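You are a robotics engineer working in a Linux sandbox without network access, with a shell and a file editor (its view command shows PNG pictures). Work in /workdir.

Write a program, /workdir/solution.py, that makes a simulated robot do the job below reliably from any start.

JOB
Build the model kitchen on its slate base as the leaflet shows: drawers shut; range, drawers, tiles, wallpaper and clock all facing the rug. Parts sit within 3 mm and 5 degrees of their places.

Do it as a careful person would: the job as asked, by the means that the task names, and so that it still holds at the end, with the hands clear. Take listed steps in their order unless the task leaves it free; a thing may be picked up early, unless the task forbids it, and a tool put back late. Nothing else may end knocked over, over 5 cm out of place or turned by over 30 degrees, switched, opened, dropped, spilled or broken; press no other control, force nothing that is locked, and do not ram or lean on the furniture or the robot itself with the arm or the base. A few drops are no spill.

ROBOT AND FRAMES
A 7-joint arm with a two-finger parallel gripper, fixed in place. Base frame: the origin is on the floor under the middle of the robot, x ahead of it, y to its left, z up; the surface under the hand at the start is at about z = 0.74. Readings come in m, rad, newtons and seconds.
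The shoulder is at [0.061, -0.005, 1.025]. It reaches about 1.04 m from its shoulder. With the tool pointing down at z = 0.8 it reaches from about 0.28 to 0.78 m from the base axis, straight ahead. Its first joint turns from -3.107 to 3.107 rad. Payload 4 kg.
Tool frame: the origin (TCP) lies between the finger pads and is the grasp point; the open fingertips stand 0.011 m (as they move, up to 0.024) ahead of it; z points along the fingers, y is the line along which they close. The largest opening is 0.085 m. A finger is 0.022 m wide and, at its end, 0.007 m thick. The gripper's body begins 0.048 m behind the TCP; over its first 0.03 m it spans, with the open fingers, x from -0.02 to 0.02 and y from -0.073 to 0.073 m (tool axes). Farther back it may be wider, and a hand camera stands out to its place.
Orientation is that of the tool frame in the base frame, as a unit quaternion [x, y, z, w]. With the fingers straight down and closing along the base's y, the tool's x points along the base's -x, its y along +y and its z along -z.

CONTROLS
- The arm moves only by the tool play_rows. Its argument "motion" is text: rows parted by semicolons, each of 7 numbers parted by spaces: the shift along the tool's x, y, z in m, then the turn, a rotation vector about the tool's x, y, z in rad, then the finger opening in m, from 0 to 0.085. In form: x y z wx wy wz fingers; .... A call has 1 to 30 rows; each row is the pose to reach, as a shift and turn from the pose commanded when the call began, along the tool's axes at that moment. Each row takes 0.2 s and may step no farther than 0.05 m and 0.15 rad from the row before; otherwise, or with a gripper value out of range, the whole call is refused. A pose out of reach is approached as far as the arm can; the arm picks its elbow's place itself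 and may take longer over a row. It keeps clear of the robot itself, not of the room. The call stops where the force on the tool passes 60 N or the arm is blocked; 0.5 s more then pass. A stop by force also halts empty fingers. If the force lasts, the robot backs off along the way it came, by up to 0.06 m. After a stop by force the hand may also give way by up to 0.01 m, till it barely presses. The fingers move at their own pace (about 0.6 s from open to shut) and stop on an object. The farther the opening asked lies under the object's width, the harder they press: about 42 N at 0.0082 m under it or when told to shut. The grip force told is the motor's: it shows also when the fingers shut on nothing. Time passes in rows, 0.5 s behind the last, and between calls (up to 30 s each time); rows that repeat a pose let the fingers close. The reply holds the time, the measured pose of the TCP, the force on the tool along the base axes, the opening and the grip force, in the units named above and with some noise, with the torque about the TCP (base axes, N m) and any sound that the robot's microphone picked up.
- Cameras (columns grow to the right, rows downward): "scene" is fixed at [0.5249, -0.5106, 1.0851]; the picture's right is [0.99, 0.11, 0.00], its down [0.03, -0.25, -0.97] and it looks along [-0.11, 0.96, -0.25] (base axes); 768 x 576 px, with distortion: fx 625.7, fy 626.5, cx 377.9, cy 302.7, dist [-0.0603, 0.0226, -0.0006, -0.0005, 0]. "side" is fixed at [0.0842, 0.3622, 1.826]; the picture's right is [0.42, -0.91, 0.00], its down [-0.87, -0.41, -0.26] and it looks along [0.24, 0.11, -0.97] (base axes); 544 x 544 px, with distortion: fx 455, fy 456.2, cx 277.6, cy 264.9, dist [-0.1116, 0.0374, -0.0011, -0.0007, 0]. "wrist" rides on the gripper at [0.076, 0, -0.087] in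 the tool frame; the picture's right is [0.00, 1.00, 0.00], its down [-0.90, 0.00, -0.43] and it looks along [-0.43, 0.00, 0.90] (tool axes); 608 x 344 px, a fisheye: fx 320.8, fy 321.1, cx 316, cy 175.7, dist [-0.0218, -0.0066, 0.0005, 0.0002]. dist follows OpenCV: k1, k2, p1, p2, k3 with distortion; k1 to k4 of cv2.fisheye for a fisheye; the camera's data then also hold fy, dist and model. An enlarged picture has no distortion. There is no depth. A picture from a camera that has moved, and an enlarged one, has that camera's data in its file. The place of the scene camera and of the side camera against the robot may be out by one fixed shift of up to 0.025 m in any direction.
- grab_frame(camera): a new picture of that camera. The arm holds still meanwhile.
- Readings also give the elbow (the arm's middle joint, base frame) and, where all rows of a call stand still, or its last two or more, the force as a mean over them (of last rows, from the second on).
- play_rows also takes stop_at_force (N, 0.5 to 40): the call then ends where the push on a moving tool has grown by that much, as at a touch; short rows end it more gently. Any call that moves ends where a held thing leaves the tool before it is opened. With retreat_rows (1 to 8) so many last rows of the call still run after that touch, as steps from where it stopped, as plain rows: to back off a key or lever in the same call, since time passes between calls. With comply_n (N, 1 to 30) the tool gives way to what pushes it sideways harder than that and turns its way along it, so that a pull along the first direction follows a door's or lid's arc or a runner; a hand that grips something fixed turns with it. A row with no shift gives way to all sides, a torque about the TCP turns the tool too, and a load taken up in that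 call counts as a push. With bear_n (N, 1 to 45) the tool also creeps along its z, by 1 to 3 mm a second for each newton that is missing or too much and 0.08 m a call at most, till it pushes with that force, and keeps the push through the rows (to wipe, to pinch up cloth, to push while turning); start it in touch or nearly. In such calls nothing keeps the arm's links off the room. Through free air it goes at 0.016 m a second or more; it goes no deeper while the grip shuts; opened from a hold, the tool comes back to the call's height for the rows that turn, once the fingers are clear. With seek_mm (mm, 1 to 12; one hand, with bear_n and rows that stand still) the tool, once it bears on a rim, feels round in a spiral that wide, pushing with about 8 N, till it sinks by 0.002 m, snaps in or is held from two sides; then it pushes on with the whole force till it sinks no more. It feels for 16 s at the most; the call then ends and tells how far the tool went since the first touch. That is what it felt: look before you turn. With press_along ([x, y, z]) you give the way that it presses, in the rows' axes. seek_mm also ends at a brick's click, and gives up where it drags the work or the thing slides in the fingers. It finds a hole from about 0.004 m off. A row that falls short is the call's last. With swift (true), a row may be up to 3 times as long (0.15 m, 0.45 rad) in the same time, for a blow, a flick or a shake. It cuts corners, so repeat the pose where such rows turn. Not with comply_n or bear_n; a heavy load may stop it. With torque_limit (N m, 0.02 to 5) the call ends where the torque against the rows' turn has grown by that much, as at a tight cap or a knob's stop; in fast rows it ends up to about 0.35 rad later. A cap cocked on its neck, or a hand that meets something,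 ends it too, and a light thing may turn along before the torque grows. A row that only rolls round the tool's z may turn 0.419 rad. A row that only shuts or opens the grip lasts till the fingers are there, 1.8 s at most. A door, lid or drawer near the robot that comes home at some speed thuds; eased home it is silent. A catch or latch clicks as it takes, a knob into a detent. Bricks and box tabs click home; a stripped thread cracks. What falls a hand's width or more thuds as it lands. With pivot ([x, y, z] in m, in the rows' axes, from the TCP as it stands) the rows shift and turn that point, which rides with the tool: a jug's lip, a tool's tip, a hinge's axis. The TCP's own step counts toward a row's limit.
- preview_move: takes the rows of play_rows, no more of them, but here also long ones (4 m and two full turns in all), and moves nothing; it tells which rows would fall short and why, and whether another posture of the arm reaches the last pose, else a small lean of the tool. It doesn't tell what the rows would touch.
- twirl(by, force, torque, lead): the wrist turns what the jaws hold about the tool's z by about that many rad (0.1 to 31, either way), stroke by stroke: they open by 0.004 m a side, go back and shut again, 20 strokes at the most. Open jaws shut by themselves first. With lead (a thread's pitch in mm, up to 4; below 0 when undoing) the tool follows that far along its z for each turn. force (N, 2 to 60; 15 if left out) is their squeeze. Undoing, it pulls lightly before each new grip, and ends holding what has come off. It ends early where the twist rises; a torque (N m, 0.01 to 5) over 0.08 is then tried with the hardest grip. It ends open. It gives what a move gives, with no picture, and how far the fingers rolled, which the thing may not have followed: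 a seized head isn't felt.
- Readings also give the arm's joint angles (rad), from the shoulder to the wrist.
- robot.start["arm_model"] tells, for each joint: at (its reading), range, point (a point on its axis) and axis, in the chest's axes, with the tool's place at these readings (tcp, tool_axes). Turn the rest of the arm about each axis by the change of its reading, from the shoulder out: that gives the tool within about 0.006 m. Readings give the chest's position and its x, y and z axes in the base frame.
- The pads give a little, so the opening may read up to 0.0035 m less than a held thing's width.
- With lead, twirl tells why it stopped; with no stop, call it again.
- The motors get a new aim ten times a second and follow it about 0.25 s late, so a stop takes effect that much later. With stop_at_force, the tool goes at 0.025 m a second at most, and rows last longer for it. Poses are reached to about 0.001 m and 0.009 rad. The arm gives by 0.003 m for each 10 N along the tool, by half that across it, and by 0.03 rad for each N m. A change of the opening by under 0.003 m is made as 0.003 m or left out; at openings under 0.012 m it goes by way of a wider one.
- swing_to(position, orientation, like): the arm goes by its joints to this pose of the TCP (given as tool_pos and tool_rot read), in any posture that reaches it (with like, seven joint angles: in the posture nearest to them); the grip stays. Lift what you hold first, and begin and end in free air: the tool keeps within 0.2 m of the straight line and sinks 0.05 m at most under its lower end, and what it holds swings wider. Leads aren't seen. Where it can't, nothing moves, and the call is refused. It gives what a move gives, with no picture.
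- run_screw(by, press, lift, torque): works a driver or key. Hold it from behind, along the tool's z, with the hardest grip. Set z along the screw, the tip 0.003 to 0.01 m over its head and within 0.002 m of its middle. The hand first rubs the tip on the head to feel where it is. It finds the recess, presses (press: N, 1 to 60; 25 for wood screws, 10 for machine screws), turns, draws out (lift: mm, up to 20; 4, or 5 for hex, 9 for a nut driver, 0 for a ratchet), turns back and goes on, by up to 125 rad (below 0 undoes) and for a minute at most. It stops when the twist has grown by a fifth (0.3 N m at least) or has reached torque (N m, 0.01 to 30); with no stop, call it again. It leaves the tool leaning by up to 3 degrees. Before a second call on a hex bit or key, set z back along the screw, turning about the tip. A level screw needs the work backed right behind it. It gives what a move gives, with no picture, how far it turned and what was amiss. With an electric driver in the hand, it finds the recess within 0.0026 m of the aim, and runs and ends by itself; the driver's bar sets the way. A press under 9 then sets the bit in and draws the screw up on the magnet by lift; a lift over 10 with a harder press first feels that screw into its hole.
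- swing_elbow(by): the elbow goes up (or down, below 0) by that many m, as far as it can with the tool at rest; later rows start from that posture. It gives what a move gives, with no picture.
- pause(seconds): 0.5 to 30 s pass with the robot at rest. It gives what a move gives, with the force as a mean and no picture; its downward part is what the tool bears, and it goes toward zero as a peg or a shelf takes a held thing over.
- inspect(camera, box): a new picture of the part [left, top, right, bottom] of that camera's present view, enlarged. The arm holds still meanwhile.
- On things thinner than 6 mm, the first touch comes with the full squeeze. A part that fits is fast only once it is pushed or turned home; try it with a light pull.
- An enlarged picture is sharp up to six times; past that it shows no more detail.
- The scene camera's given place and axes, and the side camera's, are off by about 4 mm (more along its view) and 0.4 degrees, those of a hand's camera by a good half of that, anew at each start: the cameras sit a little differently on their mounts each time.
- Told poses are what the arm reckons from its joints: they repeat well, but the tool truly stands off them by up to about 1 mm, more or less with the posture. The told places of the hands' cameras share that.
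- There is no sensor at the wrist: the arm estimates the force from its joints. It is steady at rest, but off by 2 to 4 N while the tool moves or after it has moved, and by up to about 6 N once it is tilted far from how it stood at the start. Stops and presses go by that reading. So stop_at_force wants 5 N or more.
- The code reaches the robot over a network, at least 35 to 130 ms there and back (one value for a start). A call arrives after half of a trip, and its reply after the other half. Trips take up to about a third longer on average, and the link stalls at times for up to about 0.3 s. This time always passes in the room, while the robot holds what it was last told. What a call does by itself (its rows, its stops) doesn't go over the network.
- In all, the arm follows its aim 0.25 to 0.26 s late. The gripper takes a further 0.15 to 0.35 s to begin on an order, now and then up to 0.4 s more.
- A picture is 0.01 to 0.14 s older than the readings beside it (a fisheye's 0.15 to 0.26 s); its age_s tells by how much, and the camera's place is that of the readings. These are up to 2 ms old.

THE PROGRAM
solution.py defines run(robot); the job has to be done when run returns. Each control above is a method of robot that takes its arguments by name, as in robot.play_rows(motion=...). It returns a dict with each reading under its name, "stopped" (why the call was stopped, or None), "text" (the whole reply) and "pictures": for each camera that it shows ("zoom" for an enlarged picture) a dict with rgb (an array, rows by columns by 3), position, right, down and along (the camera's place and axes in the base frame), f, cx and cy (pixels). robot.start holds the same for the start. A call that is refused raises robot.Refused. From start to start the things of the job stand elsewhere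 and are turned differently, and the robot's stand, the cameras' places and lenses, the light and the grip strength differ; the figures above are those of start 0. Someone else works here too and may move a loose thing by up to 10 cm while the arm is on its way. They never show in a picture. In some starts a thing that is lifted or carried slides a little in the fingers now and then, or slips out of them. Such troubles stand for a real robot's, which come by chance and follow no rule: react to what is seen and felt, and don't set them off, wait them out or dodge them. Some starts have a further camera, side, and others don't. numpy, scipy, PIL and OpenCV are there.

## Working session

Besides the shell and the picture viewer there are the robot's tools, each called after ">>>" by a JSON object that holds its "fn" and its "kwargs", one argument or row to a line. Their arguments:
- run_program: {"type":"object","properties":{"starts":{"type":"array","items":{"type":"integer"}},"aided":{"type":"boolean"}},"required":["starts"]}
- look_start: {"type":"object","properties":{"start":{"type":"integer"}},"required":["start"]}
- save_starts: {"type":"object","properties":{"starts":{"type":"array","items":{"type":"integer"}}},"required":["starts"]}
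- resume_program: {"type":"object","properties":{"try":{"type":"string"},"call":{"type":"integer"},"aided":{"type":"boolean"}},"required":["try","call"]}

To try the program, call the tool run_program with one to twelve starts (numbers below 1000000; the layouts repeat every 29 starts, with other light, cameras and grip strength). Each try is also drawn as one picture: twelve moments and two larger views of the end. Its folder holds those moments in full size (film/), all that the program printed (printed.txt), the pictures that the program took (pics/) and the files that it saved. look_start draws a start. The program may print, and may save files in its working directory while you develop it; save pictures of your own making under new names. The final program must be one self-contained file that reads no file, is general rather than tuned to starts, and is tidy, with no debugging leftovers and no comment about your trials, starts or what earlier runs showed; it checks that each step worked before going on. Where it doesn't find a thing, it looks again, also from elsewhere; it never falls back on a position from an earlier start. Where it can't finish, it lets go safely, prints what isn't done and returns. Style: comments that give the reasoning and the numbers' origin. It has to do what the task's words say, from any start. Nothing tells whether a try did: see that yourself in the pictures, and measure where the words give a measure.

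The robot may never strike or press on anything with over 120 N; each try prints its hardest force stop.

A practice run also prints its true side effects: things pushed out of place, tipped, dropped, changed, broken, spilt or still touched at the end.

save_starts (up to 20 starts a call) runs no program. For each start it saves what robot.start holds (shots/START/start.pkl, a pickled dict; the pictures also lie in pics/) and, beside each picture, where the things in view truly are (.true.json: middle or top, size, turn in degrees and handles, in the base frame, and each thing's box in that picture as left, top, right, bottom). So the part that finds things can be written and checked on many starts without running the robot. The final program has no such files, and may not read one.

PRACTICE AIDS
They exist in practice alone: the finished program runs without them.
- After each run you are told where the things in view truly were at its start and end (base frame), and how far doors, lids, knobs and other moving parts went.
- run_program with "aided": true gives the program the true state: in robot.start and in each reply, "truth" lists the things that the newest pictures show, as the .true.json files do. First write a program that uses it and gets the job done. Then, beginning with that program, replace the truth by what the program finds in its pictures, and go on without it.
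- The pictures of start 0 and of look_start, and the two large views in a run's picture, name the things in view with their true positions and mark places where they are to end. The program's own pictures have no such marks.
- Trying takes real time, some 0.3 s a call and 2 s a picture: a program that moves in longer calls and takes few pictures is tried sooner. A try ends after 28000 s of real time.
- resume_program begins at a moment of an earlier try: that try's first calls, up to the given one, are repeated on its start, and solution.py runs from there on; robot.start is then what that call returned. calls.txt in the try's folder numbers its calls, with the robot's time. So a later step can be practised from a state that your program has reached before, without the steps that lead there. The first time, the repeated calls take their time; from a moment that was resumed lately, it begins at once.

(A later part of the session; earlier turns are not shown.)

View /workdir/view/a.png

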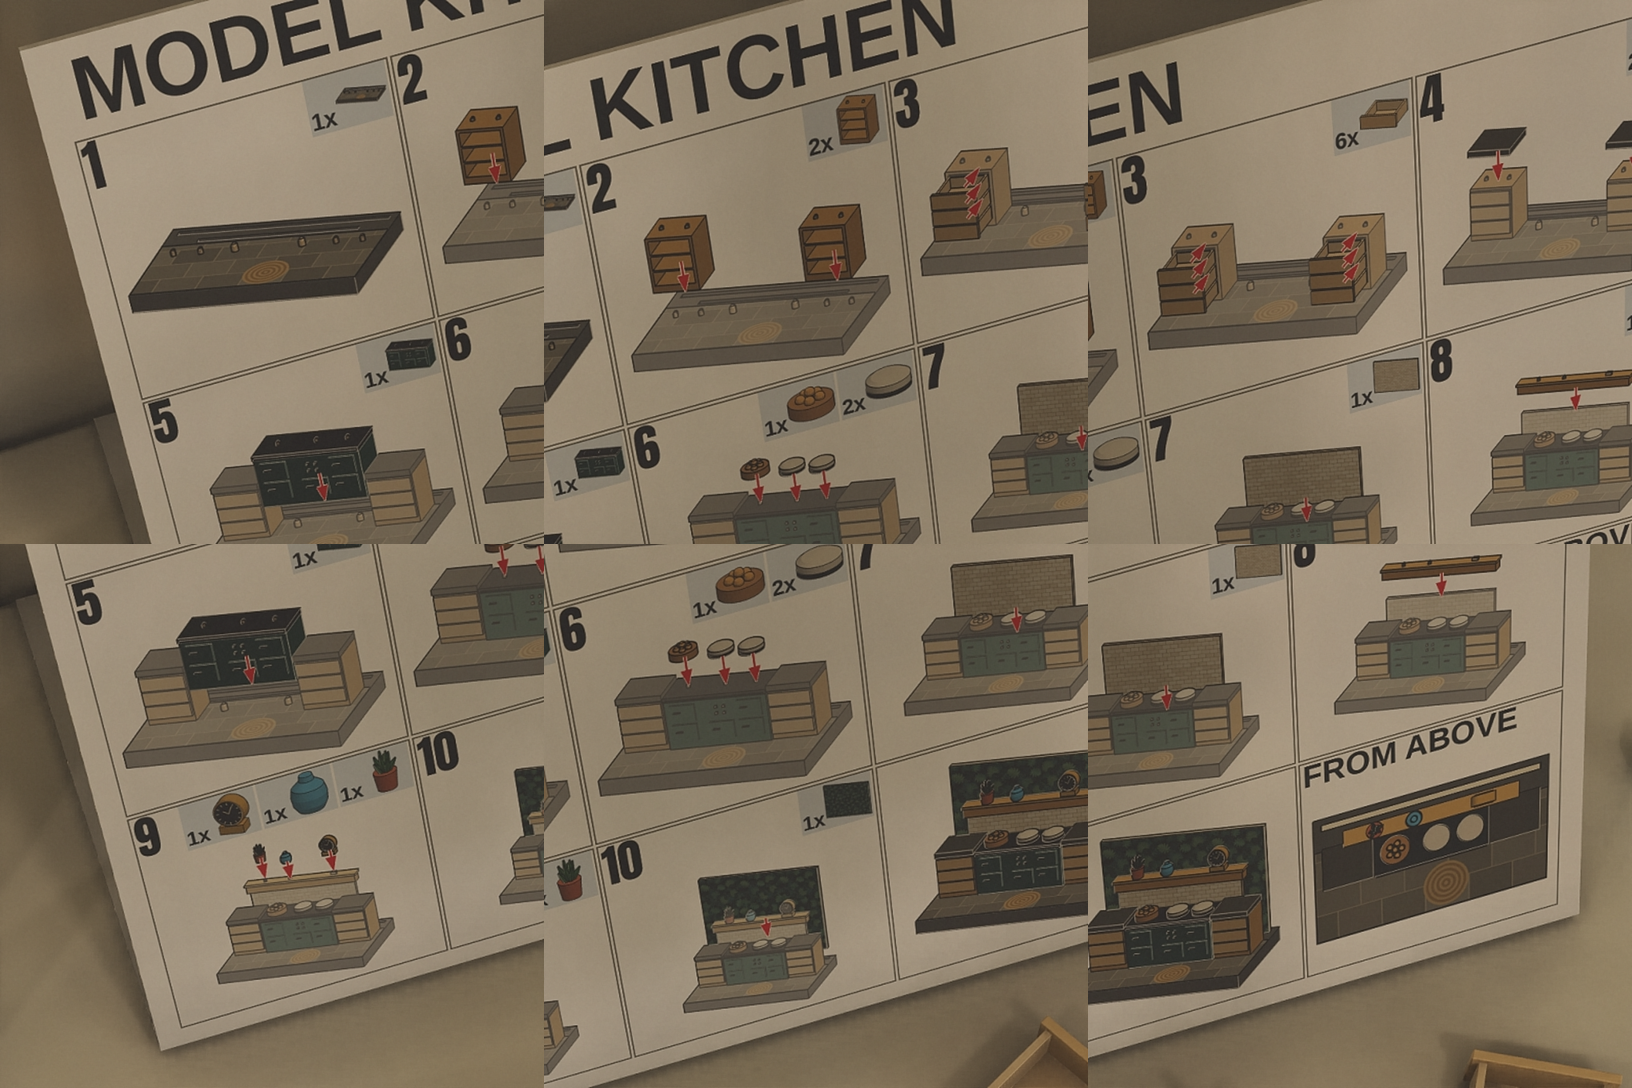

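View /workdir/runs/003_start0/pics/009_zoom.png

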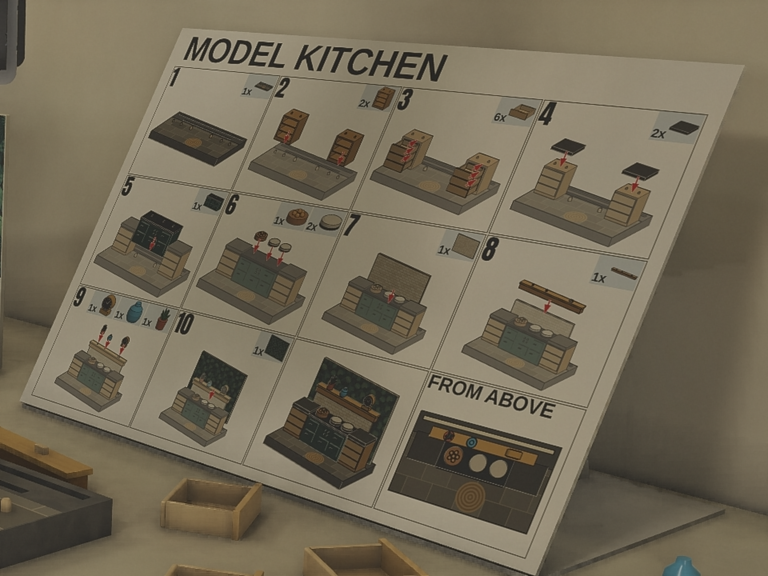

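View /workdir/view/side1.png

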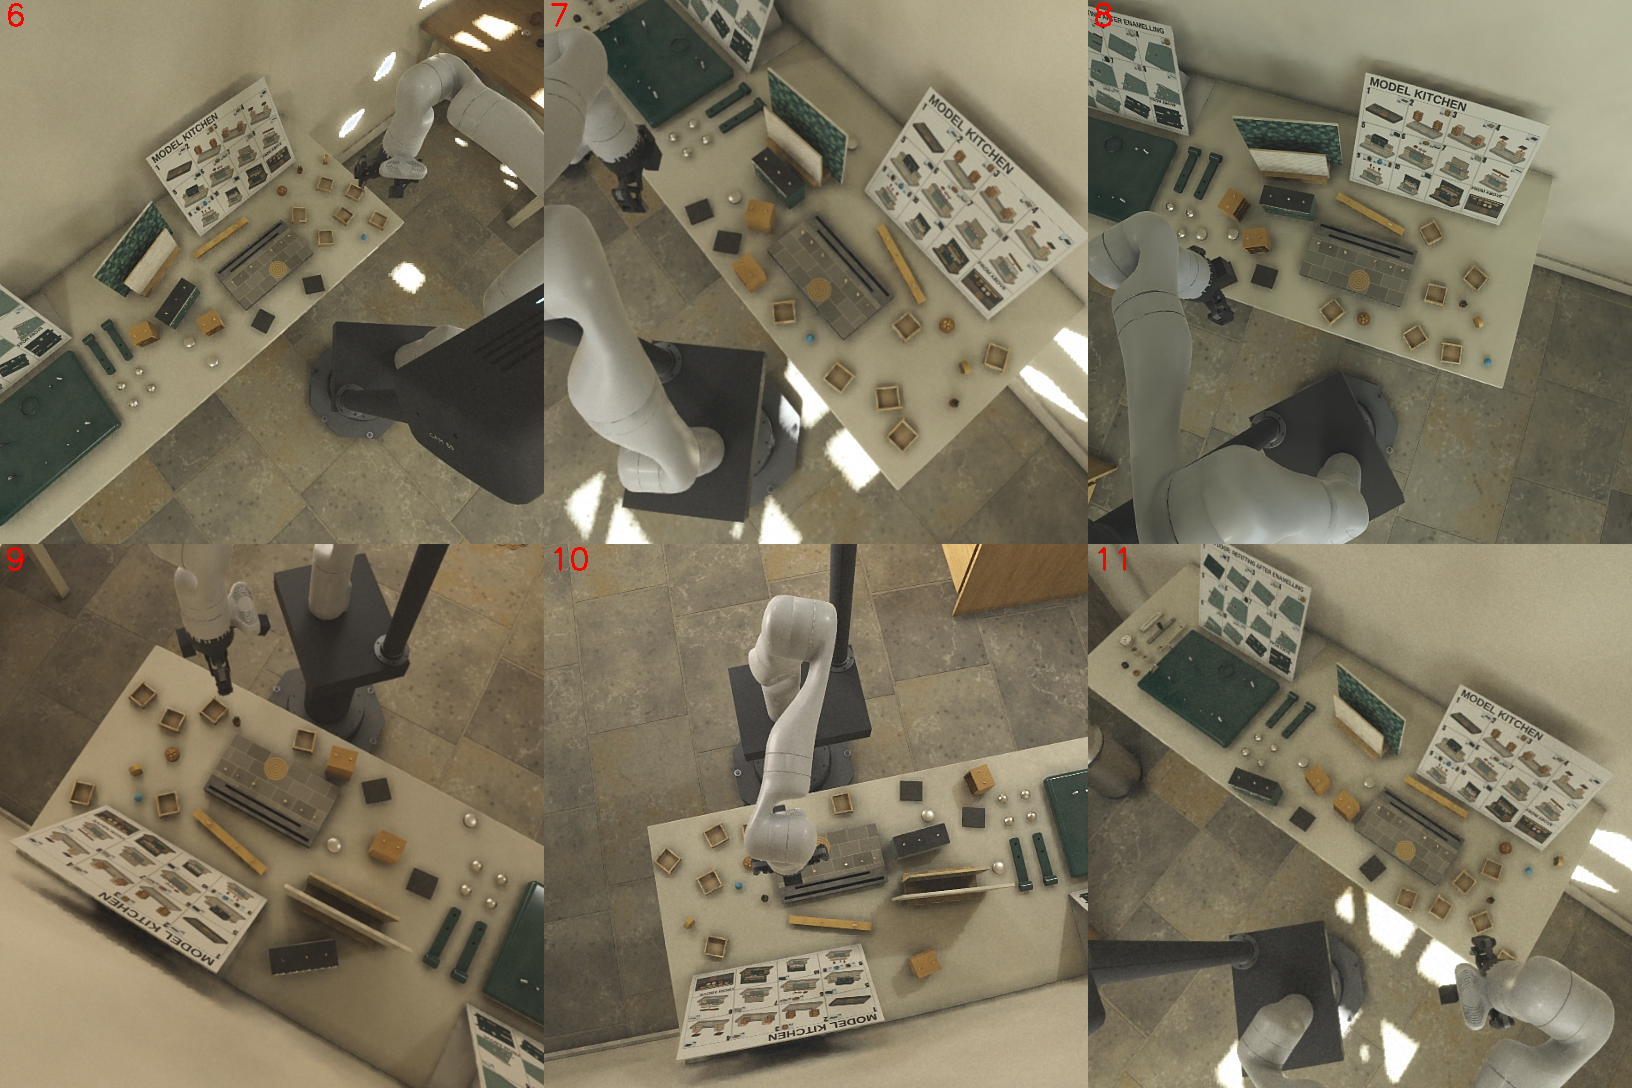

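View /workdir/view/side2.png

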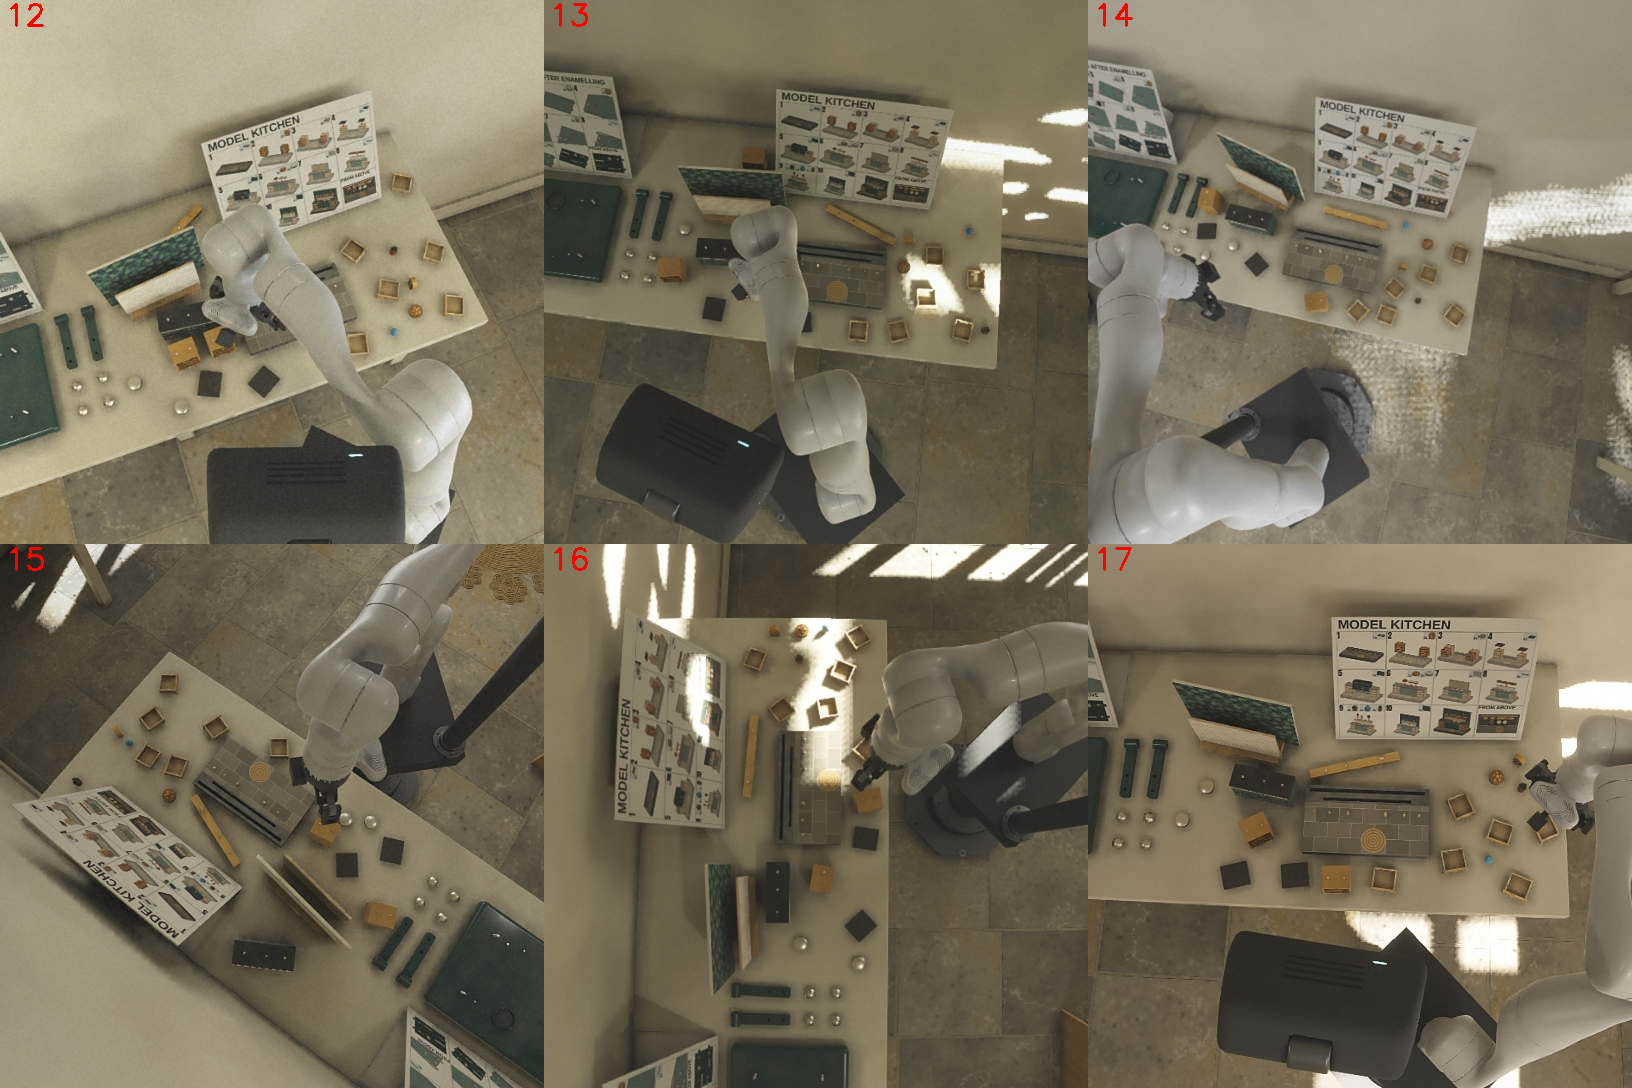

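```bash
cd /workdir; python3 - <<'E'
import json,pickle,numpy as np,collections
names=collections.Counter()
for s in range(29):
    th={}
    for c in ('side','scene','wrist'):
        d=json.load(open(f'shots/{s}/pics/000_{c}.true.json'))
        for t in d['things']:
            th[(t['name'],tuple(t['centre']))]=t
    out=[]
    for k,t in sorted(th.items()):
        names[(t['name'],tuple(t['size']))]+=1
        x,y,z=t['centre']
        out.append(f"{t['name'][6:10]}({np.hypot(x-.06,y):.2f},{np.degrees(np.arctan2(y,x-.06)):.0f}|{t['yaw']:.0f}{'t%d'%t['tilt'] if t['tilt'] else ''})")
    print(s,len(out),' '.join(out))
for k,v in names.items(): print(k,v)
E
```

```text
0 16 draw(0.41,45|132) draw(0.43,34|126) draw(0.60,28|74) draw(0.69,38|71) draw(0.57,11|102) draw(0.70,28|104) hotp(0.65,94|38) hotp(0.62,89|36) rang(0.64,73|-35) scon(0.52,29|-68) tile(0.81,70|-26) unit(0.70,86|-15) unit(0.44,65|-46) wall(0.85,70|-26t2) work(0.58,82|-47) work(0.52,76|-49)
1 16 draw(0.32,32|-98) draw(0.37,15|52) draw(0.48,-4|177) draw(0.54,7|-44) draw(0.59,12|-52) draw(0.64,4|-123) hotp(0.49,84|-29) hotp(0.57,70|-5) rang(0.77,56|-36) scon(0.70,-1|69) tile(0.59,58|-45) unit(0.41,87|158) unit(0.49,58|8) wall(0.64,57|-45t2) work(0.36,74|-83) work(0.37,55|27)
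2 16 draw(0.37,31|139) draw(0.48,16|-167) draw(0.52,1|-113) draw(0.62,23|150) draw(0.64,10|-135) draw(0.70,16|-147) hotp(0.58,86|-17) hotp(0.65,81|100) rang(0.53,70|-42) scon(0.72,8|61) tile(0.67,67|-47) unit(0.36,53|-153) unit(0.80,59|7) wall(0.71,65|-47t2) work(0.48,79|48) work(0.43,69|-7)
3 16 draw(0.36,40|124) draw(0.39,28|11) draw(0.44,17|-53) draw(0.48,25|-40) draw(0.49,5|-128) draw(0.57,26|-169) hotp(0.72,81|141) hotp(0.53,76|-107) rang(0.64,73|-45) scon(0.64,15|16) tile(0.75,71|-35) unit(0.63,92|-74) unit(0.61,82|173) wall(0.79,70|-35t2) work(0.47,87|-25) work(0.42,73|-64)
4 16 draw(0.41,39|89) draw(0.50,18|-46) draw(0.56,23|-75) draw(0.60,12|86) draw(0.71,8|141) draw(0.80,16|120) hotp(0.55,77|-133) hotp(0.47,69|75) rang(0.64,63|-46) scon(0.72,21|146) tile(0.72,64|-44) unit(0.54,68|-12) unit(0.83,60|-117) wall(0.76,63|-44t2) work(0.65,80|-55) work(0.42,51|-146)
5 16 draw(0.36,35|43) draw(0.44,18|-27) draw(0.55,25|-174) draw(0.59,9|-126) draw(0.63,18|146) draw(0.67,12|-47) hotp(0.52,88|118) hotp(0.38,73|86) rang(0.85,64|-32) scon(0.63,26|-39) tile(0.68,67|-47) unit(0.47,74|-171) unit(0.37,52|-71) wall(0.72,65|-47t2) work(0.60,86|-163) work(0.60,72|106)
6 16 draw(0.44,35|-175) draw(0.44,11|-116) draw(0.55,38|-178) draw(0.48,24|-125) draw(0.56,17|64) draw(0.61,25|166) hotp(0.56,93|-53) hotp(0.64,89|75) rang(0.69,80|-27) scon(0.66,37|-102) tile(0.79,74|-27) unit(0.76,88|-61) unit(0.58,83|-55) wall(0.84,73|-27t2) work(0.44,78|-24) work(0.35,54|-75)
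7 16 draw(0.33,66|-168) draw(0.32,33|147) draw(0.40,21|10) draw(0.41,9|-130) draw(0.50,36|43) draw(0.66,22|74) hotp(0.58,92|139) hotp(0.80,71|165) rang(0.63,82|-44) scon(0.59,32|-9) tile(0.70,80|-41) unit(0.38,82|-47) unit(0.52,83|173) wall(0.74,78|-41t2) work(0.54,100|-151) work(0.46,92|175)
8 16 draw(0.39,67|12) draw(0.37,34|4) draw(0.39,20|144) draw(0.49,35|-42) draw(0.63,42|90) draw(0.58,27|110) hotp(0.70,96|-89) hotp(0.66,90|-33) rang(0.68,75|-39) scon(0.37,55|-126) tile(0.77,73|-33) unit(0.72,87|34) unit(0.60,85|-21) wall(0.81,72|-33t2) work(0.57,96|87) work(0.52,86|136)
9 16 draw(0.38,65|-119) draw(0.41,32|34) draw(0.49,25|142) draw(0.52,14|34) draw(0.64,39|86) draw(0.76,26|62) hotp(0.64,103|175) hotp(0.62,74|-142) rang(0.86,69|171) scon(0.55,32|138) tile(0.74,76|-43) unit(0.64,84|-42) unit(0.44,76|-32) wall(0.78,74|-43t2) work(0.73,89|-41) work(0.50,86|-5)
10 16 draw(0.30,18|-180) draw(0.38,-38|-73) draw(0.35,-25|178) draw(0.50,-47|41) draw(0.50,-33|-73) draw(0.64,-26|-113) hotp(0.47,40|-65) hotp(0.70,40|95) rang(0.50,31|-86) scon(0.42,-23|-71) tile(0.60,29|-96) unit(0.54,56|8) unit(0.75,16|100) wall(0.64,27|-96t2) work(0.40,44|76) work(0.57,47|74)
11 16 draw(0.40,35|59) draw(0.46,25|-134) draw(0.55,27|-143) draw(0.53,15|-169) draw(0.55,3|45) draw(0.64,25|-34) hotp(0.68,81|16) hotp(0.64,63|143) rang(0.60,93|-31) scon(0.71,27|-15) tile(0.78,69|-55) unit(0.61,76|-61) unit(0.55,67|-54) wall(0.82,67|-55t2) work(0.51,80|-45) work(0.42,52|-148)
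12 16 draw(0.37,31|30) draw(0.51,20|-76) draw(0.51,2|-162) draw(0.61,29|76) draw(0.63,10|-173) draw(0.82,18|102) hotp(0.50,89|162) hotp(0.62,89|-110) rang(0.61,71|-51) scon(0.47,12|-21) tile(0.70,71|-38) unit(0.56,78|-43) unit(0.52,70|-43) wall(0.74,70|-38t2) work(0.47,79|20) work(0.38,68|-15)
13 16 draw(0.36,44|46) draw(0.39,29|64) draw(0.50,25|-39) draw(0.48,10|36) draw(0.61,27|50) draw(0.61,15|50) hotp(0.75,85|-80) hotp(0.51,79|-175) rang(0.62,80|-41) scon(0.55,34|140) tile(0.71,74|-42) unit(0.66,92|-35) unit(0.84,67|-44) wall(0.75,72|-42t2) work(0.52,89|-137) work(0.39,66|147)
14 16 draw(0.42,40|14) draw(0.44,30|125) draw(0.52,31|-74) draw(0.56,11|109) draw(0.60,24|-52) draw(0.71,20|127) hotp(0.66,89|110) hotp(0.65,81|121) rang(0.69,74|-47) scon(0.69,28|-92) tile(0.78,70|-60) unit(0.80,82|-129) unit(0.42,56|155) wall(0.81,68|-60t2) work(0.73,86|148) work(0.57,76|-79)
15 16 draw(0.35,21|-99) draw(0.48,5|26) draw(0.60,-11|-101) draw(0.61,12|64) draw(0.64,-1|29) draw(0.67,8|51) hotp(0.37,69|-22) hotp(0.39,59|-137) rang(0.75,54|164) scon(0.65,18|141) tile(0.58,58|-54) unit(0.59,73|-24) unit(0.44,54|-37) wall(0.62,56|-54t2) work(0.44,77|68) work(0.49,64|-99)
16 16 draw(0.41,49|-177) draw(0.51,36|145) draw(0.50,25|23) draw(0.62,39|83) draw(0.50,14|167) draw(0.72,29|-64) hotp(0.68,96|-121) hotp(0.74,86|-94) rang(0.71,76|-44) scon(0.64,19|-62) tile(0.81,77|-41) unit(0.61,78|-53) unit(0.44,66|56) wall(0.85,76|-41t2) work(0.61,91|88) work(0.48,75|-143)
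17 16 draw(0.35,67|-51) draw(0.37,42|-33) draw(0.35,19|-67) draw(0.49,41|68) draw(0.45,30|-63) draw(0.50,19|-111) hotp(0.72,98|-61) hotp(0.74,91|-105) rang(0.65,83|-56) scon(0.57,34|46) tile(0.76,82|-56) unit(0.58,90|-18) unit(0.39,81|-42) wall(0.79,80|-56t2) work(0.55,99|-29) work(0.46,89|-37)
18 16 draw(0.35,50|-57) draw(0.42,35|142) draw(0.48,26|-74) draw(0.58,37|72) draw(0.48,13|-76) draw(0.66,37|-143) hotp(0.49,93|121) hotp(0.73,85|-146) rang(0.66,78|-69) scon(0.63,31|-129) tile(0.77,75|-52) unit(0.59,85|-148) unit(0.47,83|-74) wall(0.81,73|-52t2) work(0.65,94|-12) work(0.40,69|-176)
19 16 draw(0.32,43|50) draw(0.38,10|64) draw(0.47,17|-18) draw(0.59,38|-64) draw(0.53,27|-45) draw(0.62,29|-75) hotp(0.75,88|1) hotp(0.78,72|-32) rang(0.56,89|101) scon(0.50,35|110) tile(0.67,78|-47) unit(0.68,95|124) unit(0.43,92|48) wall(0.70,76|-47t2) work(0.63,103|-116) work(0.37,79|-147)
20 16 draw(0.32,39|-173) draw(0.40,24|65) draw(0.40,7|152) draw(0.51,31|-20) draw(0.63,21|142) draw(0.73,18|-132) hotp(0.43,88|166) hotp(0.81,75|36) rang(0.54,78|3) scon(0.56,23|-140) tile(0.64,73|-45) unit(0.67,87|-108) unit(0.78,62|155) wall(0.68,71|-45t2) work(0.58,92|2) work(0.38,77|-48)
21 16 draw(0.44,56|-74) draw(0.27,10|-96) draw(0.29,-13|110) draw(0.38,12|-107) draw(0.49,-6|-78) draw(0.62,-9|180) hotp(0.68,65|19) hotp(0.81,60|-7) rang(0.70,51|-82) scon(0.47,4|-14) tile(0.77,45|-67) unit(0.60,55|-91) unit(0.70,59|-111) wall(0.81,44|-67t2) work(0.34,46|114) work(0.56,63|29)
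22 16 draw(0.39,70|-83) draw(0.43,38|52) draw(0.43,26|122) draw(0.56,41|-17) draw(0.55,24|-43) draw(0.67,25|-21) hotp(0.75,95|-54) hotp(0.79,90|-74) rang(0.70,84|-49) scon(0.37,51|85) tile(0.78,79|-42) unit(0.65,90|-141) unit(0.58,85|-38) wall(0.82,77|-42t2) work(0.63,100|-30) work(0.49,86|155)
23 16 draw(0.42,4|170) draw(0.49,-6|-24) draw(0.56,-10|44) draw(0.60,0|-50) draw(0.63,11|59) draw(0.76,3|95) hotp(0.34,69|-123) hotp(0.56,68|83) rang(0.45,58|25) scon(0.52,4|-31) tile(0.60,57|-34) unit(0.33,47|51) unit(0.79,49|-144) wall(0.65,57|-34t2) work(0.49,76|133) work(0.34,25|-142)
24 16 draw(0.33,30|-72) draw(0.41,8|-52) draw(0.51,-3|105) draw(0.53,17|-138) draw(0.56,3|51) draw(0.79,17|50) hotp(0.49,95|98) hotp(0.64,81|-53) rang(0.52,71|-48) scon(0.73,12|-58) tile(0.61,64|-45) unit(0.44,86|47) unit(0.78,60|173) wall(0.65,63|-45t2) work(0.41,74|65) work(0.33,57|149)
25 16 draw(0.42,45|40) draw(0.49,12|-136) draw(0.57,25|-85) draw(0.62,11|-88) draw(0.69,18|40) draw(0.76,22|-142) hotp(0.74,79|31) hotp(0.42,62|-128) rang(0.66,67|-41) scon(0.68,36|-174) tile(0.75,68|-39) unit(0.60,74|-52) unit(0.57,67|-47) wall(0.79,67|-39t2) work(0.60,85|-116) work(0.48,71|-143)
26 16 draw(0.37,36|55) draw(0.41,20|-8) draw(0.58,28|-165) draw(0.54,16|37) draw(0.65,15|111) draw(0.70,25|10) hotp(0.42,70|175) hotp(0.82,60|-55) rang(0.61,70|-45) scon(0.74,16|-114) tile(0.71,73|-41) unit(0.58,78|-45) unit(0.36,55|-99) wall(0.75,72|-41t2) work(0.54,85|-25) work(0.53,70|-37)
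27 16 draw(0.35,5|-165) draw(0.37,-9|-147) draw(0.44,-19|38) draw(0.53,-28|-7) draw(0.56,-14|95) draw(0.56,-6|-33) hotp(0.50,48|150) hotp(0.67,57|-165) rang(0.65,36|-102) scon(0.63,-6|-97) tile(0.72,32|-90) unit(0.57,54|103) unit(0.85,24|116) wall(0.76,30|-90t2) work(0.39,33|5) work(0.55,40|43)
28 16 draw(0.44,65|-57) draw(0.41,45|-40) draw(0.48,26|-2) draw(0.52,14|-161) draw(0.66,32|-24) draw(0.69,23|-152) hotp(0.76,91|148) hotp(0.47,77|108) rang(0.73,74|-47) scon(0.63,38|-132) tile(0.82,72|-35) unit(0.57,78|159) unit(0.66,77|-44) wall(0.87,72|-35t2) work(0.68,95|-94) work(0.59,90|-58)
('model drawer', (0.055, 0.047, 0.018)) 174
('model hotplate lid', (0.031, 0.031, 0.011)) 58
('model range', (0.133, 0.051, 0.077)) 29
('model scone board', (0.034, 0.034, 0.018)) 29
('model tile panel', (0.19, 0.006, 0.131)) 29
('model unit carcass', (0.058, 0.047, 0.073)) 58
('model wallpaper wall', (0.25, 0.007, 0.196)) 29
('model worktop', (0.058, 0.051, 0.008)) 58
```

```bash
mkdir -p /workdir/dev; cd /workdir
cat > dev/base.py <<'E'
import numpy as np, cv2, pickle, os, sys
from scipy.spatial.transform import Rotation as Rot

def unit(v):
    v=np.asarray(v,float); return v/np.linalg.norm(v)
def rotvec(w): return cv2.Rodrigues(np.asarray(w,float))[0]
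def pose(R=None,p=(0,0,0)):
    T=np.eye(4)
    if R is not None: T[:3,:3]=R
    T[:3,3]=p
    return T
def inv(T): return pose(T[:3,:3].T,-T[:3,:3].T@T[:3,3])
def rz(a): return rotvec([0,0,a])
def logR(R): return Rot.from_matrix(R).as_rotvec()

class Kin:
    def __init__(s,start):
        m=start['arm_model']
        C=pose(np.array(start['chest axes']).T,start['chest position'])
        s.q0=np.array(m['at']); s.lim=np.array(m['range'])
        s.pt=np.array(m['point'])@C[:3,:3].T+C[:3,3]
        s.ax=np.array([unit(a) for a in m['axis']])@C[:3,:3].T
        s.T0=C@pose(Rot.from_matrix(np.array(m['tool_axes']).T).as_matrix(),m['tcp'])
    def fk(s,q):
        T=np.eye(4); P=[];A=[]
        for i in range(7):
            P.append(T[:3,:3]@s.pt[i]+T[:3,3]); A.append(T[:3,:3]@s.ax[i])
            R=rotvec(s.ax[i]*(q[i]-s.q0[i]))
            T=T@pose(R,s.pt[i]-R@s.pt[i])
        return T@s.T0,np.array(P),np.array(A)
    def ik(s,T,q):
        q=np.array(q,float)
        for it in range(100):
            F,P,A=s.fk(q)
            e=np.r_[T[:3,3]-F[:3,3],0.3*logR(T[:3,:3]@F[:3,:3].T)]
            if np.linalg.norm(e)<1e-4 and it>15: return q
            J=np.vstack([np.cross(A,F[:3,3]-P).T,0.3*A.T])
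            Ji=J.T@np.linalg.inv(J@J.T+1e-4*np.eye(6))
            d=Ji@e
            if it<15:
                z=np.zeros(7); z[2]=-0.5*q[2]
                d+=z-Ji@J@z
            q=np.clip(q+d*min(1,0.4/max(1e-9,abs(d).max())),s.lim[:,0],s.lim[:,1])
        return None
    def solve(s,T):
        w=T[:3,3]-0.31*T[:3,2]
        az=np.arctan2(w[1],w[0]-0.06)
        for q7 in (0,2,-2):
            q=s.ik(T,[az*s.ax[0][2],0.6,0,1.3,0,1.2,q7])
            if q is not None: return q
        return None

CAM=pose(np.array([[0,1,0],[-0.9028,0,-0.4299],[-0.4299,0,0.9028]]).T,[0.076,0,-0.087])
def toolpose(r): return pose(Rot.from_quat(r['tool_rot']).as_matrix(),r['tool_pos'])
E
python3 - <<'E'
import sys; sys.path.insert(0,'/workdir/dev')
from base import *
np.set_printoptions(precision=4,suppress=True)
for s in (0,5,10):
    d=pickle.load(open(f'/workdir/shots/{s}/start.pkl','rb'))
    k=Kin(d)
    T,P,A=k.fk(np.zeros(7)); print(T);print(P);print(A)
    p=d['pictures']['wrist']; C=pose(np.array([p['right'],p['down'],p['along']]).T,p['position'])
    print(inv(k.T0)@C); print({a:b for a,b in p.items() if a in('f','cx','cy','fy','dist')})
    print(k.solve(toolpose(d)), d['joint angles'])
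E
```

```text
[[-1.     -0.0003  0.0001  0.0598]
 [ 0.0003 -1.     -0.      0.0013]
 [ 0.0001 -0.      1.      2.0692]
 [ 0.      0.      0.      1.    ]]
[[ 0.0598  0.0001  0.8963]
 [ 0.0598 -0.0053  1.0247]
 [ 0.0598 -0.0117  1.2351]
 [ 0.0599 -0.0053  1.4454]
 [ 0.0598  0.0011  1.6539]
 [ 0.0599  0.0013  1.7597]
 [ 0.0599  0.0014  1.9271]]
[[ 0.      0.      1.    ]
 [ 0.0002  1.      0.    ]
 [ 0.      0.     -1.    ]
 [ 0.0001  1.      0.    ]
 [-0.      0.     -1.    ]
 [ 0.0003  1.      0.    ]
 [-0.0001  0.     -1.    ]]
[[ 0.     -0.9027 -0.4302  0.0758]
 [ 1.     -0.0002  0.0002  0.0005]
 [-0.0002 -0.4302  0.9027 -0.0869]
 [ 0.      0.      0.      1.    ]]
{'f': 320.8, 'cx': 316.0, 'cy': 175.7, 'fy': 321.1, 'dist': array([-0.0218, -0.0066,  0.0005,  0.0002])}
[ 0.5207  0.4544 -0.0208  1.3418  0.0092  1.3454  2.6003] [0.262, 0.496, -0.452, 1.332, 0.215, 1.363, 2.431]
[[-1.     -0.0001  0.0001  0.0601]
 [ 0.0001 -1.     -0.      0.0015]
 [ 0.0001 -0.      1.      2.0693]
 [ 0.      0.      0.      1.    ]]
[[ 0.06    0.0002  0.8964]
 [ 0.0599 -0.0052  1.0248]
 [ 0.06   -0.0116  1.2352]
 [ 0.0601 -0.0052  1.4456]
 [ 0.0601  0.0012  1.654 ]
 [ 0.0602  0.0014  1.7599]
 [ 0.0602  0.0015  1.9273]]
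[[ 0.      0.      1.    ]
 [ 0.0001  1.      0.    ]
 [-0.0001  0.     -1.    ]
 [ 0.0001  1.     -0.    ]
 [-0.0001  0.     -1.    ]
 [ 0.      1.      0.    ]
 [-0.0001  0.     -1.    ]]
[[ 0.002  -0.9028 -0.4301  0.0761]
 [ 1.      0.0017  0.001  -0.0004]
 [-0.0002 -0.4301  0.9028 -0.0863]
 [ 0.      0.      0.      1.    ]]
{'f': 320.8, 'cx': 316.0, 'cy': 175.7, 'fy': 321.1, 'dist': array([-0.0218, -0.0066,  0.0005,  0.0002])}
[ 1.568   0.3117 -0.0059  1.5144 -0.0001  1.3113  1.5641] [1.562, 0.312, -0.016, 1.515, 0.003, 1.311, 1.562]
[[-1.     -0.0001  0.      0.0601]
 [ 0.0001 -1.     -0.      0.0012]
 [ 0.     -0.      1.      2.0693]
 [ 0.      0.      0.      1.    ]]
[[ 0.0601 -0.0001  0.8963]
 [ 0.0601 -0.0055  1.0247]
 [ 0.0601 -0.0118  1.2351]
 [ 0.0601 -0.0055  1.4454]
 [ 0.0601  0.0009  1.6538]
 [ 0.0601  0.0011  1.7598]
 [ 0.0601  0.0013  1.9273]]
[[ 0.      0.      1.    ]
 [-0.0001  1.      0.    ]
 [ 0.0001 -0.0001 -1.    ]
 [-0.      1.     -0.    ]
 [-0.0001 -0.0001 -1.    ]
 [ 0.      1.     -0.    ]
 [-0.      0.     -1.    ]]
[[-0.0014 -0.9026 -0.4302  0.0751]
 [ 1.     -0.0016  0.0001 -0.0002]
 [-0.0008 -0.4302  0.9026 -0.0865]
 [ 0.      0.      0.      1.    ]]
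{'f': 320.8, 'cx': 316.0, 'cy': 175.7, 'fy': 321.1, 'dist': array([-0.0218, -0.0066,  0.0005,  0.0002])}
[-0.1044  0.3507  0.0282  1.3991 -0.01    1.392  -3.0091] [0.257, 0.375, 0.567, 1.414, -0.201, 1.41, -2.833]
```

```bash
cd /workdir; cat >> dev/base.py <<'E'

def campose(p): return pose(np.array([p['right'],p['down'],p['along']]).T,p['position'])
def fish(p,Xc):
    r=np.hypot(Xc[...,0],Xc[...,1]); th=np.arctan2(r,Xc[...,2]); k=p['dist']
    d=th*(1+k[0]*th**2+k[1]*th**4+k[2]*th**6+k[3]*th**8)/np.maximum(r,1e-9)
    return np.stack([p['f']*d*Xc[...,0]+p['cx'],p['fy']*d*Xc[...,1]+p['cy']],-1)
class Bot:
    def __init__(s,robot):
        s.r=robot; s.k=Kin(robot.start); s.last=robot.start; s.wp=robot.start['pictures']['wrist']; s.log=[]
    @property
    def T(s): return toolpose(s.last)
    def swing(s,T):
        q=s.k.solve(T)
        if q is None: print('no ik'); return False
        try: s.last=s.r.swing_to(position=T[:3,3].tolist(),orientation=Rot.from_matrix(T[:3,:3]).as_quat().tolist(),like=q.tolist())
        except s.r.Refused as e: print('refused',e); return False
        return True
    def go(s,T,grip=0.085,step=0.03,turn=0.12,**kw):
        D=inv(s.T)@T; w=logR(D[:3,:3]); n=int(max(1,np.ceil(np.linalg.norm(D[:3,3])/step),np.ceil(np.linalg.norm(w)/turn)))
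        rows=[' '.join('%.5f'%v for v in [*(D[:3,3]*i/n),*(w*i/n),grip]) for i in range(1,n+1)]
        s.last=s.r.play_rows(motion=';'.join(rows),**kw); return s.last
    def look(s,X,half,tag=''):
        C=s.T@CAM; Xc=C[:3,:3].T@(np.array(X)-C[:3,3]); u=fish(s.wp,Xc); h=320*half/np.linalg.norm(Xc)
        w=h*608/344
        box=[max(0,u[0]-w),max(0,u[1]-h),min(608,u[0]+w),min(344,u[1]+h)]
        r=s.r.inspect(camera='wrist',box=[int(round(b)) for b in box])
        s.log.append(dict(tag=tag,pic=r['pictures']['zoom'],T=s.T,last={k:v for k,v in s.last.items() if k!='pictures'}))
        return r
def viewpose(X,dist,az,el,off=0.0):
    """camera at dist from X, in direction az/el; X appears `off` rad above the picture's middle"""
    d=-np.array([np.cos(el)*np.cos(az),np.cos(el)*np.sin(az),np.sin(el)])
    right=np.array([-np.sin(az),np.cos(az),0]); down=np.cross(d,right)
    C=pose(np.array([right,down,d]).T@rotvec([-off,0,0]),np.array(X)-dist*d)
    return C@inv(CAM)
E
cat > solution.py <<'E'
import sys,os
sys.path.insert(0,'/workdir/dev')
from base import *
def run(robot):
    print(os.getcwd(), os.cpu_count())
    b=Bot(robot)
    X=np.array([0.385,0.42,0.76])
    T=pose(rz(np.radians(55))@np.diag([-1,1,-1]),[0.33,0.36,1.12])
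    print(b.swing(T)); print(b.last['text'], b.last.keys())
    r=robot.grab_frame(camera='wrist'); print(r['text'],r.keys())
    r=b.look(X,0.1); print(r['text'],r.keys(),{k:(v if k!='rgb' else v.shape) for k,v in r['pictures']['zoom'].items()})
    r=robot.inspect(camera='wrist',box=[0,0,304,344]); print(r['text'],{k:(v if k!='rgb' else v.shape) for k,v in r['pictures']['zoom'].items()})
    r=robot.inspect(camera='wrist',box=[200,100,300,200]); print(r['text'],{k:(v if k!='rgb' else v.shape) for k,v in r['pictures']['zoom'].items()})
    r=robot.inspect(camera='wrist',box=[0,0,608,344]); print(r['text'],{k:(v if k!='rgb' else v.shape) for k,v in r['pictures']['zoom'].items()})
    T[2,3]-=0.1
    r=b.go(T); print(r['text'],r.keys(),r['pictures'].keys(), b.T-T)
    r=robot.preview_move(motion='0 0 0.1 0 0 0 0.085; -0.5 0 0.1 0 0 0 0.085'); print(r)
    robot.inspect(camera='scene',box=[200,0,450,200])
    pickle.dump(b.log,open('log.pkl','wb'))
E
```

```text
(no output)
```

>>> {"fn": "run_program", "kwargs": {
  "starts": [0]
}}

```text
start 0: the program ran to its end; ended at 3 s after 8 calls; force stops 0; side effects: none; picture: runs/004_start0/film.png
truly, at the start (base frame, m): model range middle [0.253, 0.615, 0.778], turned -35.0 degrees; model hotplate lid middle [0.015, 0.649, 0.746], turned 38.0 degrees; model hotplate lid middle [0.074, 0.616, 0.746], turned 36.0 degrees; model scone board middle [0.518, 0.253, 0.749], turned -68.0 degrees; model unit carcass middle [0.241, 0.397, 0.776], turned -46.0 degrees; model worktop middle [0.138, 0.57, 0.744], turned -47.0 degrees; model drawer middle [0.59, 0.284, 0.749], turned 74.0 degrees; model drawer middle [0.618, 0.111, 0.749], turned 102.0 degrees; model drawer middle [0.42, 0.243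, 0.749], turned 126.0 degrees; model unit carcass middle [0.111, 0.703, 0.776], turned -15.0 degrees; model worktop middle [0.187, 0.502, 0.744], turned -49.0 degrees; model drawer middle [0.349, 0.29, 0.749], turned 132.0 degrees; model drawer middle [0.674, 0.328, 0.749], turned 104.0 degrees; model drawer middle [0.602, 0.428, 0.749], turned 71.0 degrees; model tile panel middle [0.332, 0.76, 0.81], turned -26.0 degrees; model wallpaper wall middle [0.351, 0.8, 0.843], turned -26.0 degrees
truly, at the end (base frame, m): model range middle [0.253, 0.615, 0.778], turned -35.0 degrees; model hotplate lid middle [0.015, 0.649, 0.746], turned 38.0 degrees; model hotplate lid middle [0.074, 0.616, 0.746], turned 36.0 degrees; model scone board middle [0.518, 0.253, 0.749], turned -68.0 degrees; model unit carcass middle [0.241, 0.397, 0.776], turned -46.0 degrees; model worktop middle [0.138, 0.57, 0.744], turned -47.0 degrees; model drawer middle [0.59, 0.284, 0.749], turned 74.0 degrees; model drawer middle [0.618, 0.111, 0.749], turned 102.0 degrees; model drawer middle [0.42, 0.243, 0.749], turned 126.0 degrees; model unit carcass middle [0.111, 0.703, 0.776], turned -15.0 degrees; model worktop middle [0.187, 0.502, 0.744], turned -49.0 degrees; model drawer middle [0.349, 0.29, 0.749], turned 132.0 degrees; model drawer middle [0.674, 0.328, 0.749], turned 104.0 degrees; model drawer middle [0.602, 0.428, 0.749], turned 71.0 degrees; model tile panel middle [0.332, 0.76, 0.81], turned -26.0 degrees; model wallpaper wall middle [0.351, 0.8, 0.843], turned -26.0 degrees
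1.1096]), 'right': array([-3.e-04,  1.e+00, -3.e-04]), 'down': array([9.029e-01, 4.000e-04, 4.297e-01]), 'along': array([ 4.297e-01, -1.000e-04, -9.029e-01]), 'f': 362.9, 'cx': -3.6, 'cy': 525.9, 'age_s': 0.238, 'rgb': (608, 608, 3)}
0.44 times; it has an f, cx and cy of its own {'position': array([0.4057, 0.2516, 1.1096]), 'right': array([-3.e-04,  1.e+00, -3.e-04]), 'down': array([9.029e-01, 4.000e-04, 4.297e-01]), 'along': array([ 4.297e-01, -1.000e-04, -9.029e-01]), 'f': 141.7, 'cx': 303.8, 'cy': 303.8, 'age_s': 0.217, 'rgb': (608, 608, 3)}
5.61 times; it has an f, cx and cy of its own {'position': array([0.4057, 0.2516, 1.1096]), 'right': array([-3.e-04,  1.e+00, -3.e-04]), 'down': array([9.029e-01, 4.000e-04, 4.297e-01]), 'along': array([ 4.297e-01, -1.000e-04, -9.029e-01]), 'f': 1800.1, 'cx': 697.9, 'cy': 459.8, 'age_s': 0.221, 'rgb': (608, 608, 3)}
0.44 times; it has an f, cx and cy of its own {'position': array([0.4057, 0.2516, 1.1096]), 'right': array([-3.e-04,  1.e+00, -2.e-04]), 'down': array([9.029e-01, 3.000e-04, 4.298e-01]), 'along': array([ 4.298e-01, -1.000e-04, -9.029e-01]), 'f': 141.7, 'cx': 303.8, 'cy': 303.8, 'age_s': 0.234, 'rgb': (608, 608, 3)}
time_s: 2.6
tool_pos: [0.3293, 0.3598, 1.0191]
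tool_rot: [-0.463, 0.887, -0.001, 0.0]
wrist_force: [1.0, 0.7, -1.2]
ft_torque: [0.03, 0.16, -0.02]
opening: 0.0851
grasp_force: 0.0
joint angles: [0.445, 0.459, -0.742, 1.48, 0.316, 1.325, 2.89]
elbow: [0.228, 0.072, 1.4039]
joints allow a turn about the tool's z of: [6.283, -0.873]
chest position: [-0.0002, 0.0001, 1.0247]
chest axes: [[1.0, 0.0, 0.0], [0.0, 1.0, 0.0], [0.0, 0.0, 1.0]] dict_keys(['stopped', 'text', 'time_s', 'tool_pos', 'tool_rot', 'wrist_force', 'ft_torque', 'opening', 'grasp_force', 'joint angles', 'elbow', "joints allow a turn about the tool's z of", 'chest position', 'chest axes', 'pictures']) dict_keys([]) [[ 1.82665935e-03 -1.27548875e-03  9.24946486e-04 -7.00000000e-04]
 [-1.27548875e-03 -1.82865707e-03 -1.77198171e-03 -2.00000000e-04]
 [ 9.24946486e-04 -1.77198171e-03  1.99772459e-06 -9.00000000e-04]
 [ 0.00000000e+00  0.00000000e+00  0.00000000e+00  0.00000000e+00]]
{'stopped': None, 'text': 'would fall short: row 2 (row 2: joint 7 at its end (1 is at the shoulder); short by 0.248 m and 0.0 rad; no clear posture reaches the last pose from here)', 'would fall short': 'row 2 (row 2: joint 7 at its end (1 is at the shoulder); short by 0.248 m and 0.0 rad; no clear posture reaches the last pose from here)', 'pictures': {}}
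```

```bash
cd /workdir; cut -c1-400 runs/004_start0/printed.txt | head -12; ls runs/004_start0 runs/004_start0/pics; python3 -c "
import cv2, numpy as np
p='runs/004_start0/pics/%03d_zoom.png'
ims=[cv2.imread(p%i) for i in (2,3,4)]
cv2.imwrite('view/a.png',np.hstack(ims))
"
```

```text
/workdir/runs/004_start0 2
no ik
False
time_s: 0.0
tool_pos: [0.4817, 0.2509, 1.0231]
tool_rot: [0.0, 1.0, 0.0, 0.0]
wrist_force: [0.0, 0.0, 0.0]
ft_torque: [0.0, 0.0, 0.0]
opening: 0.0851
grasp_force: 0.0
joint angles: [0.262, 0.496, -0.452, 1.332, 0.215, 1.363, 2.431]
elbow: [0.253, 0.0449, 1.3959]
runs/004_start0:
calls.txt
film
film.png
log.pkl
pics
printed.txt
solution.py

runs/004_start0/pics:
000_scene.json
000_scene.png
000_side.json
000_side.png
000_wrist.json
000_wrist.png
001_wrist.json
001_wrist.png
002_zoom.json
002_zoom.png
003_zoom.json
003_zoom.png
004_zoom.json
004_zoom.png
005_zoom.json
005_zoom.png
008_zoom.json
008_zoom.png
```

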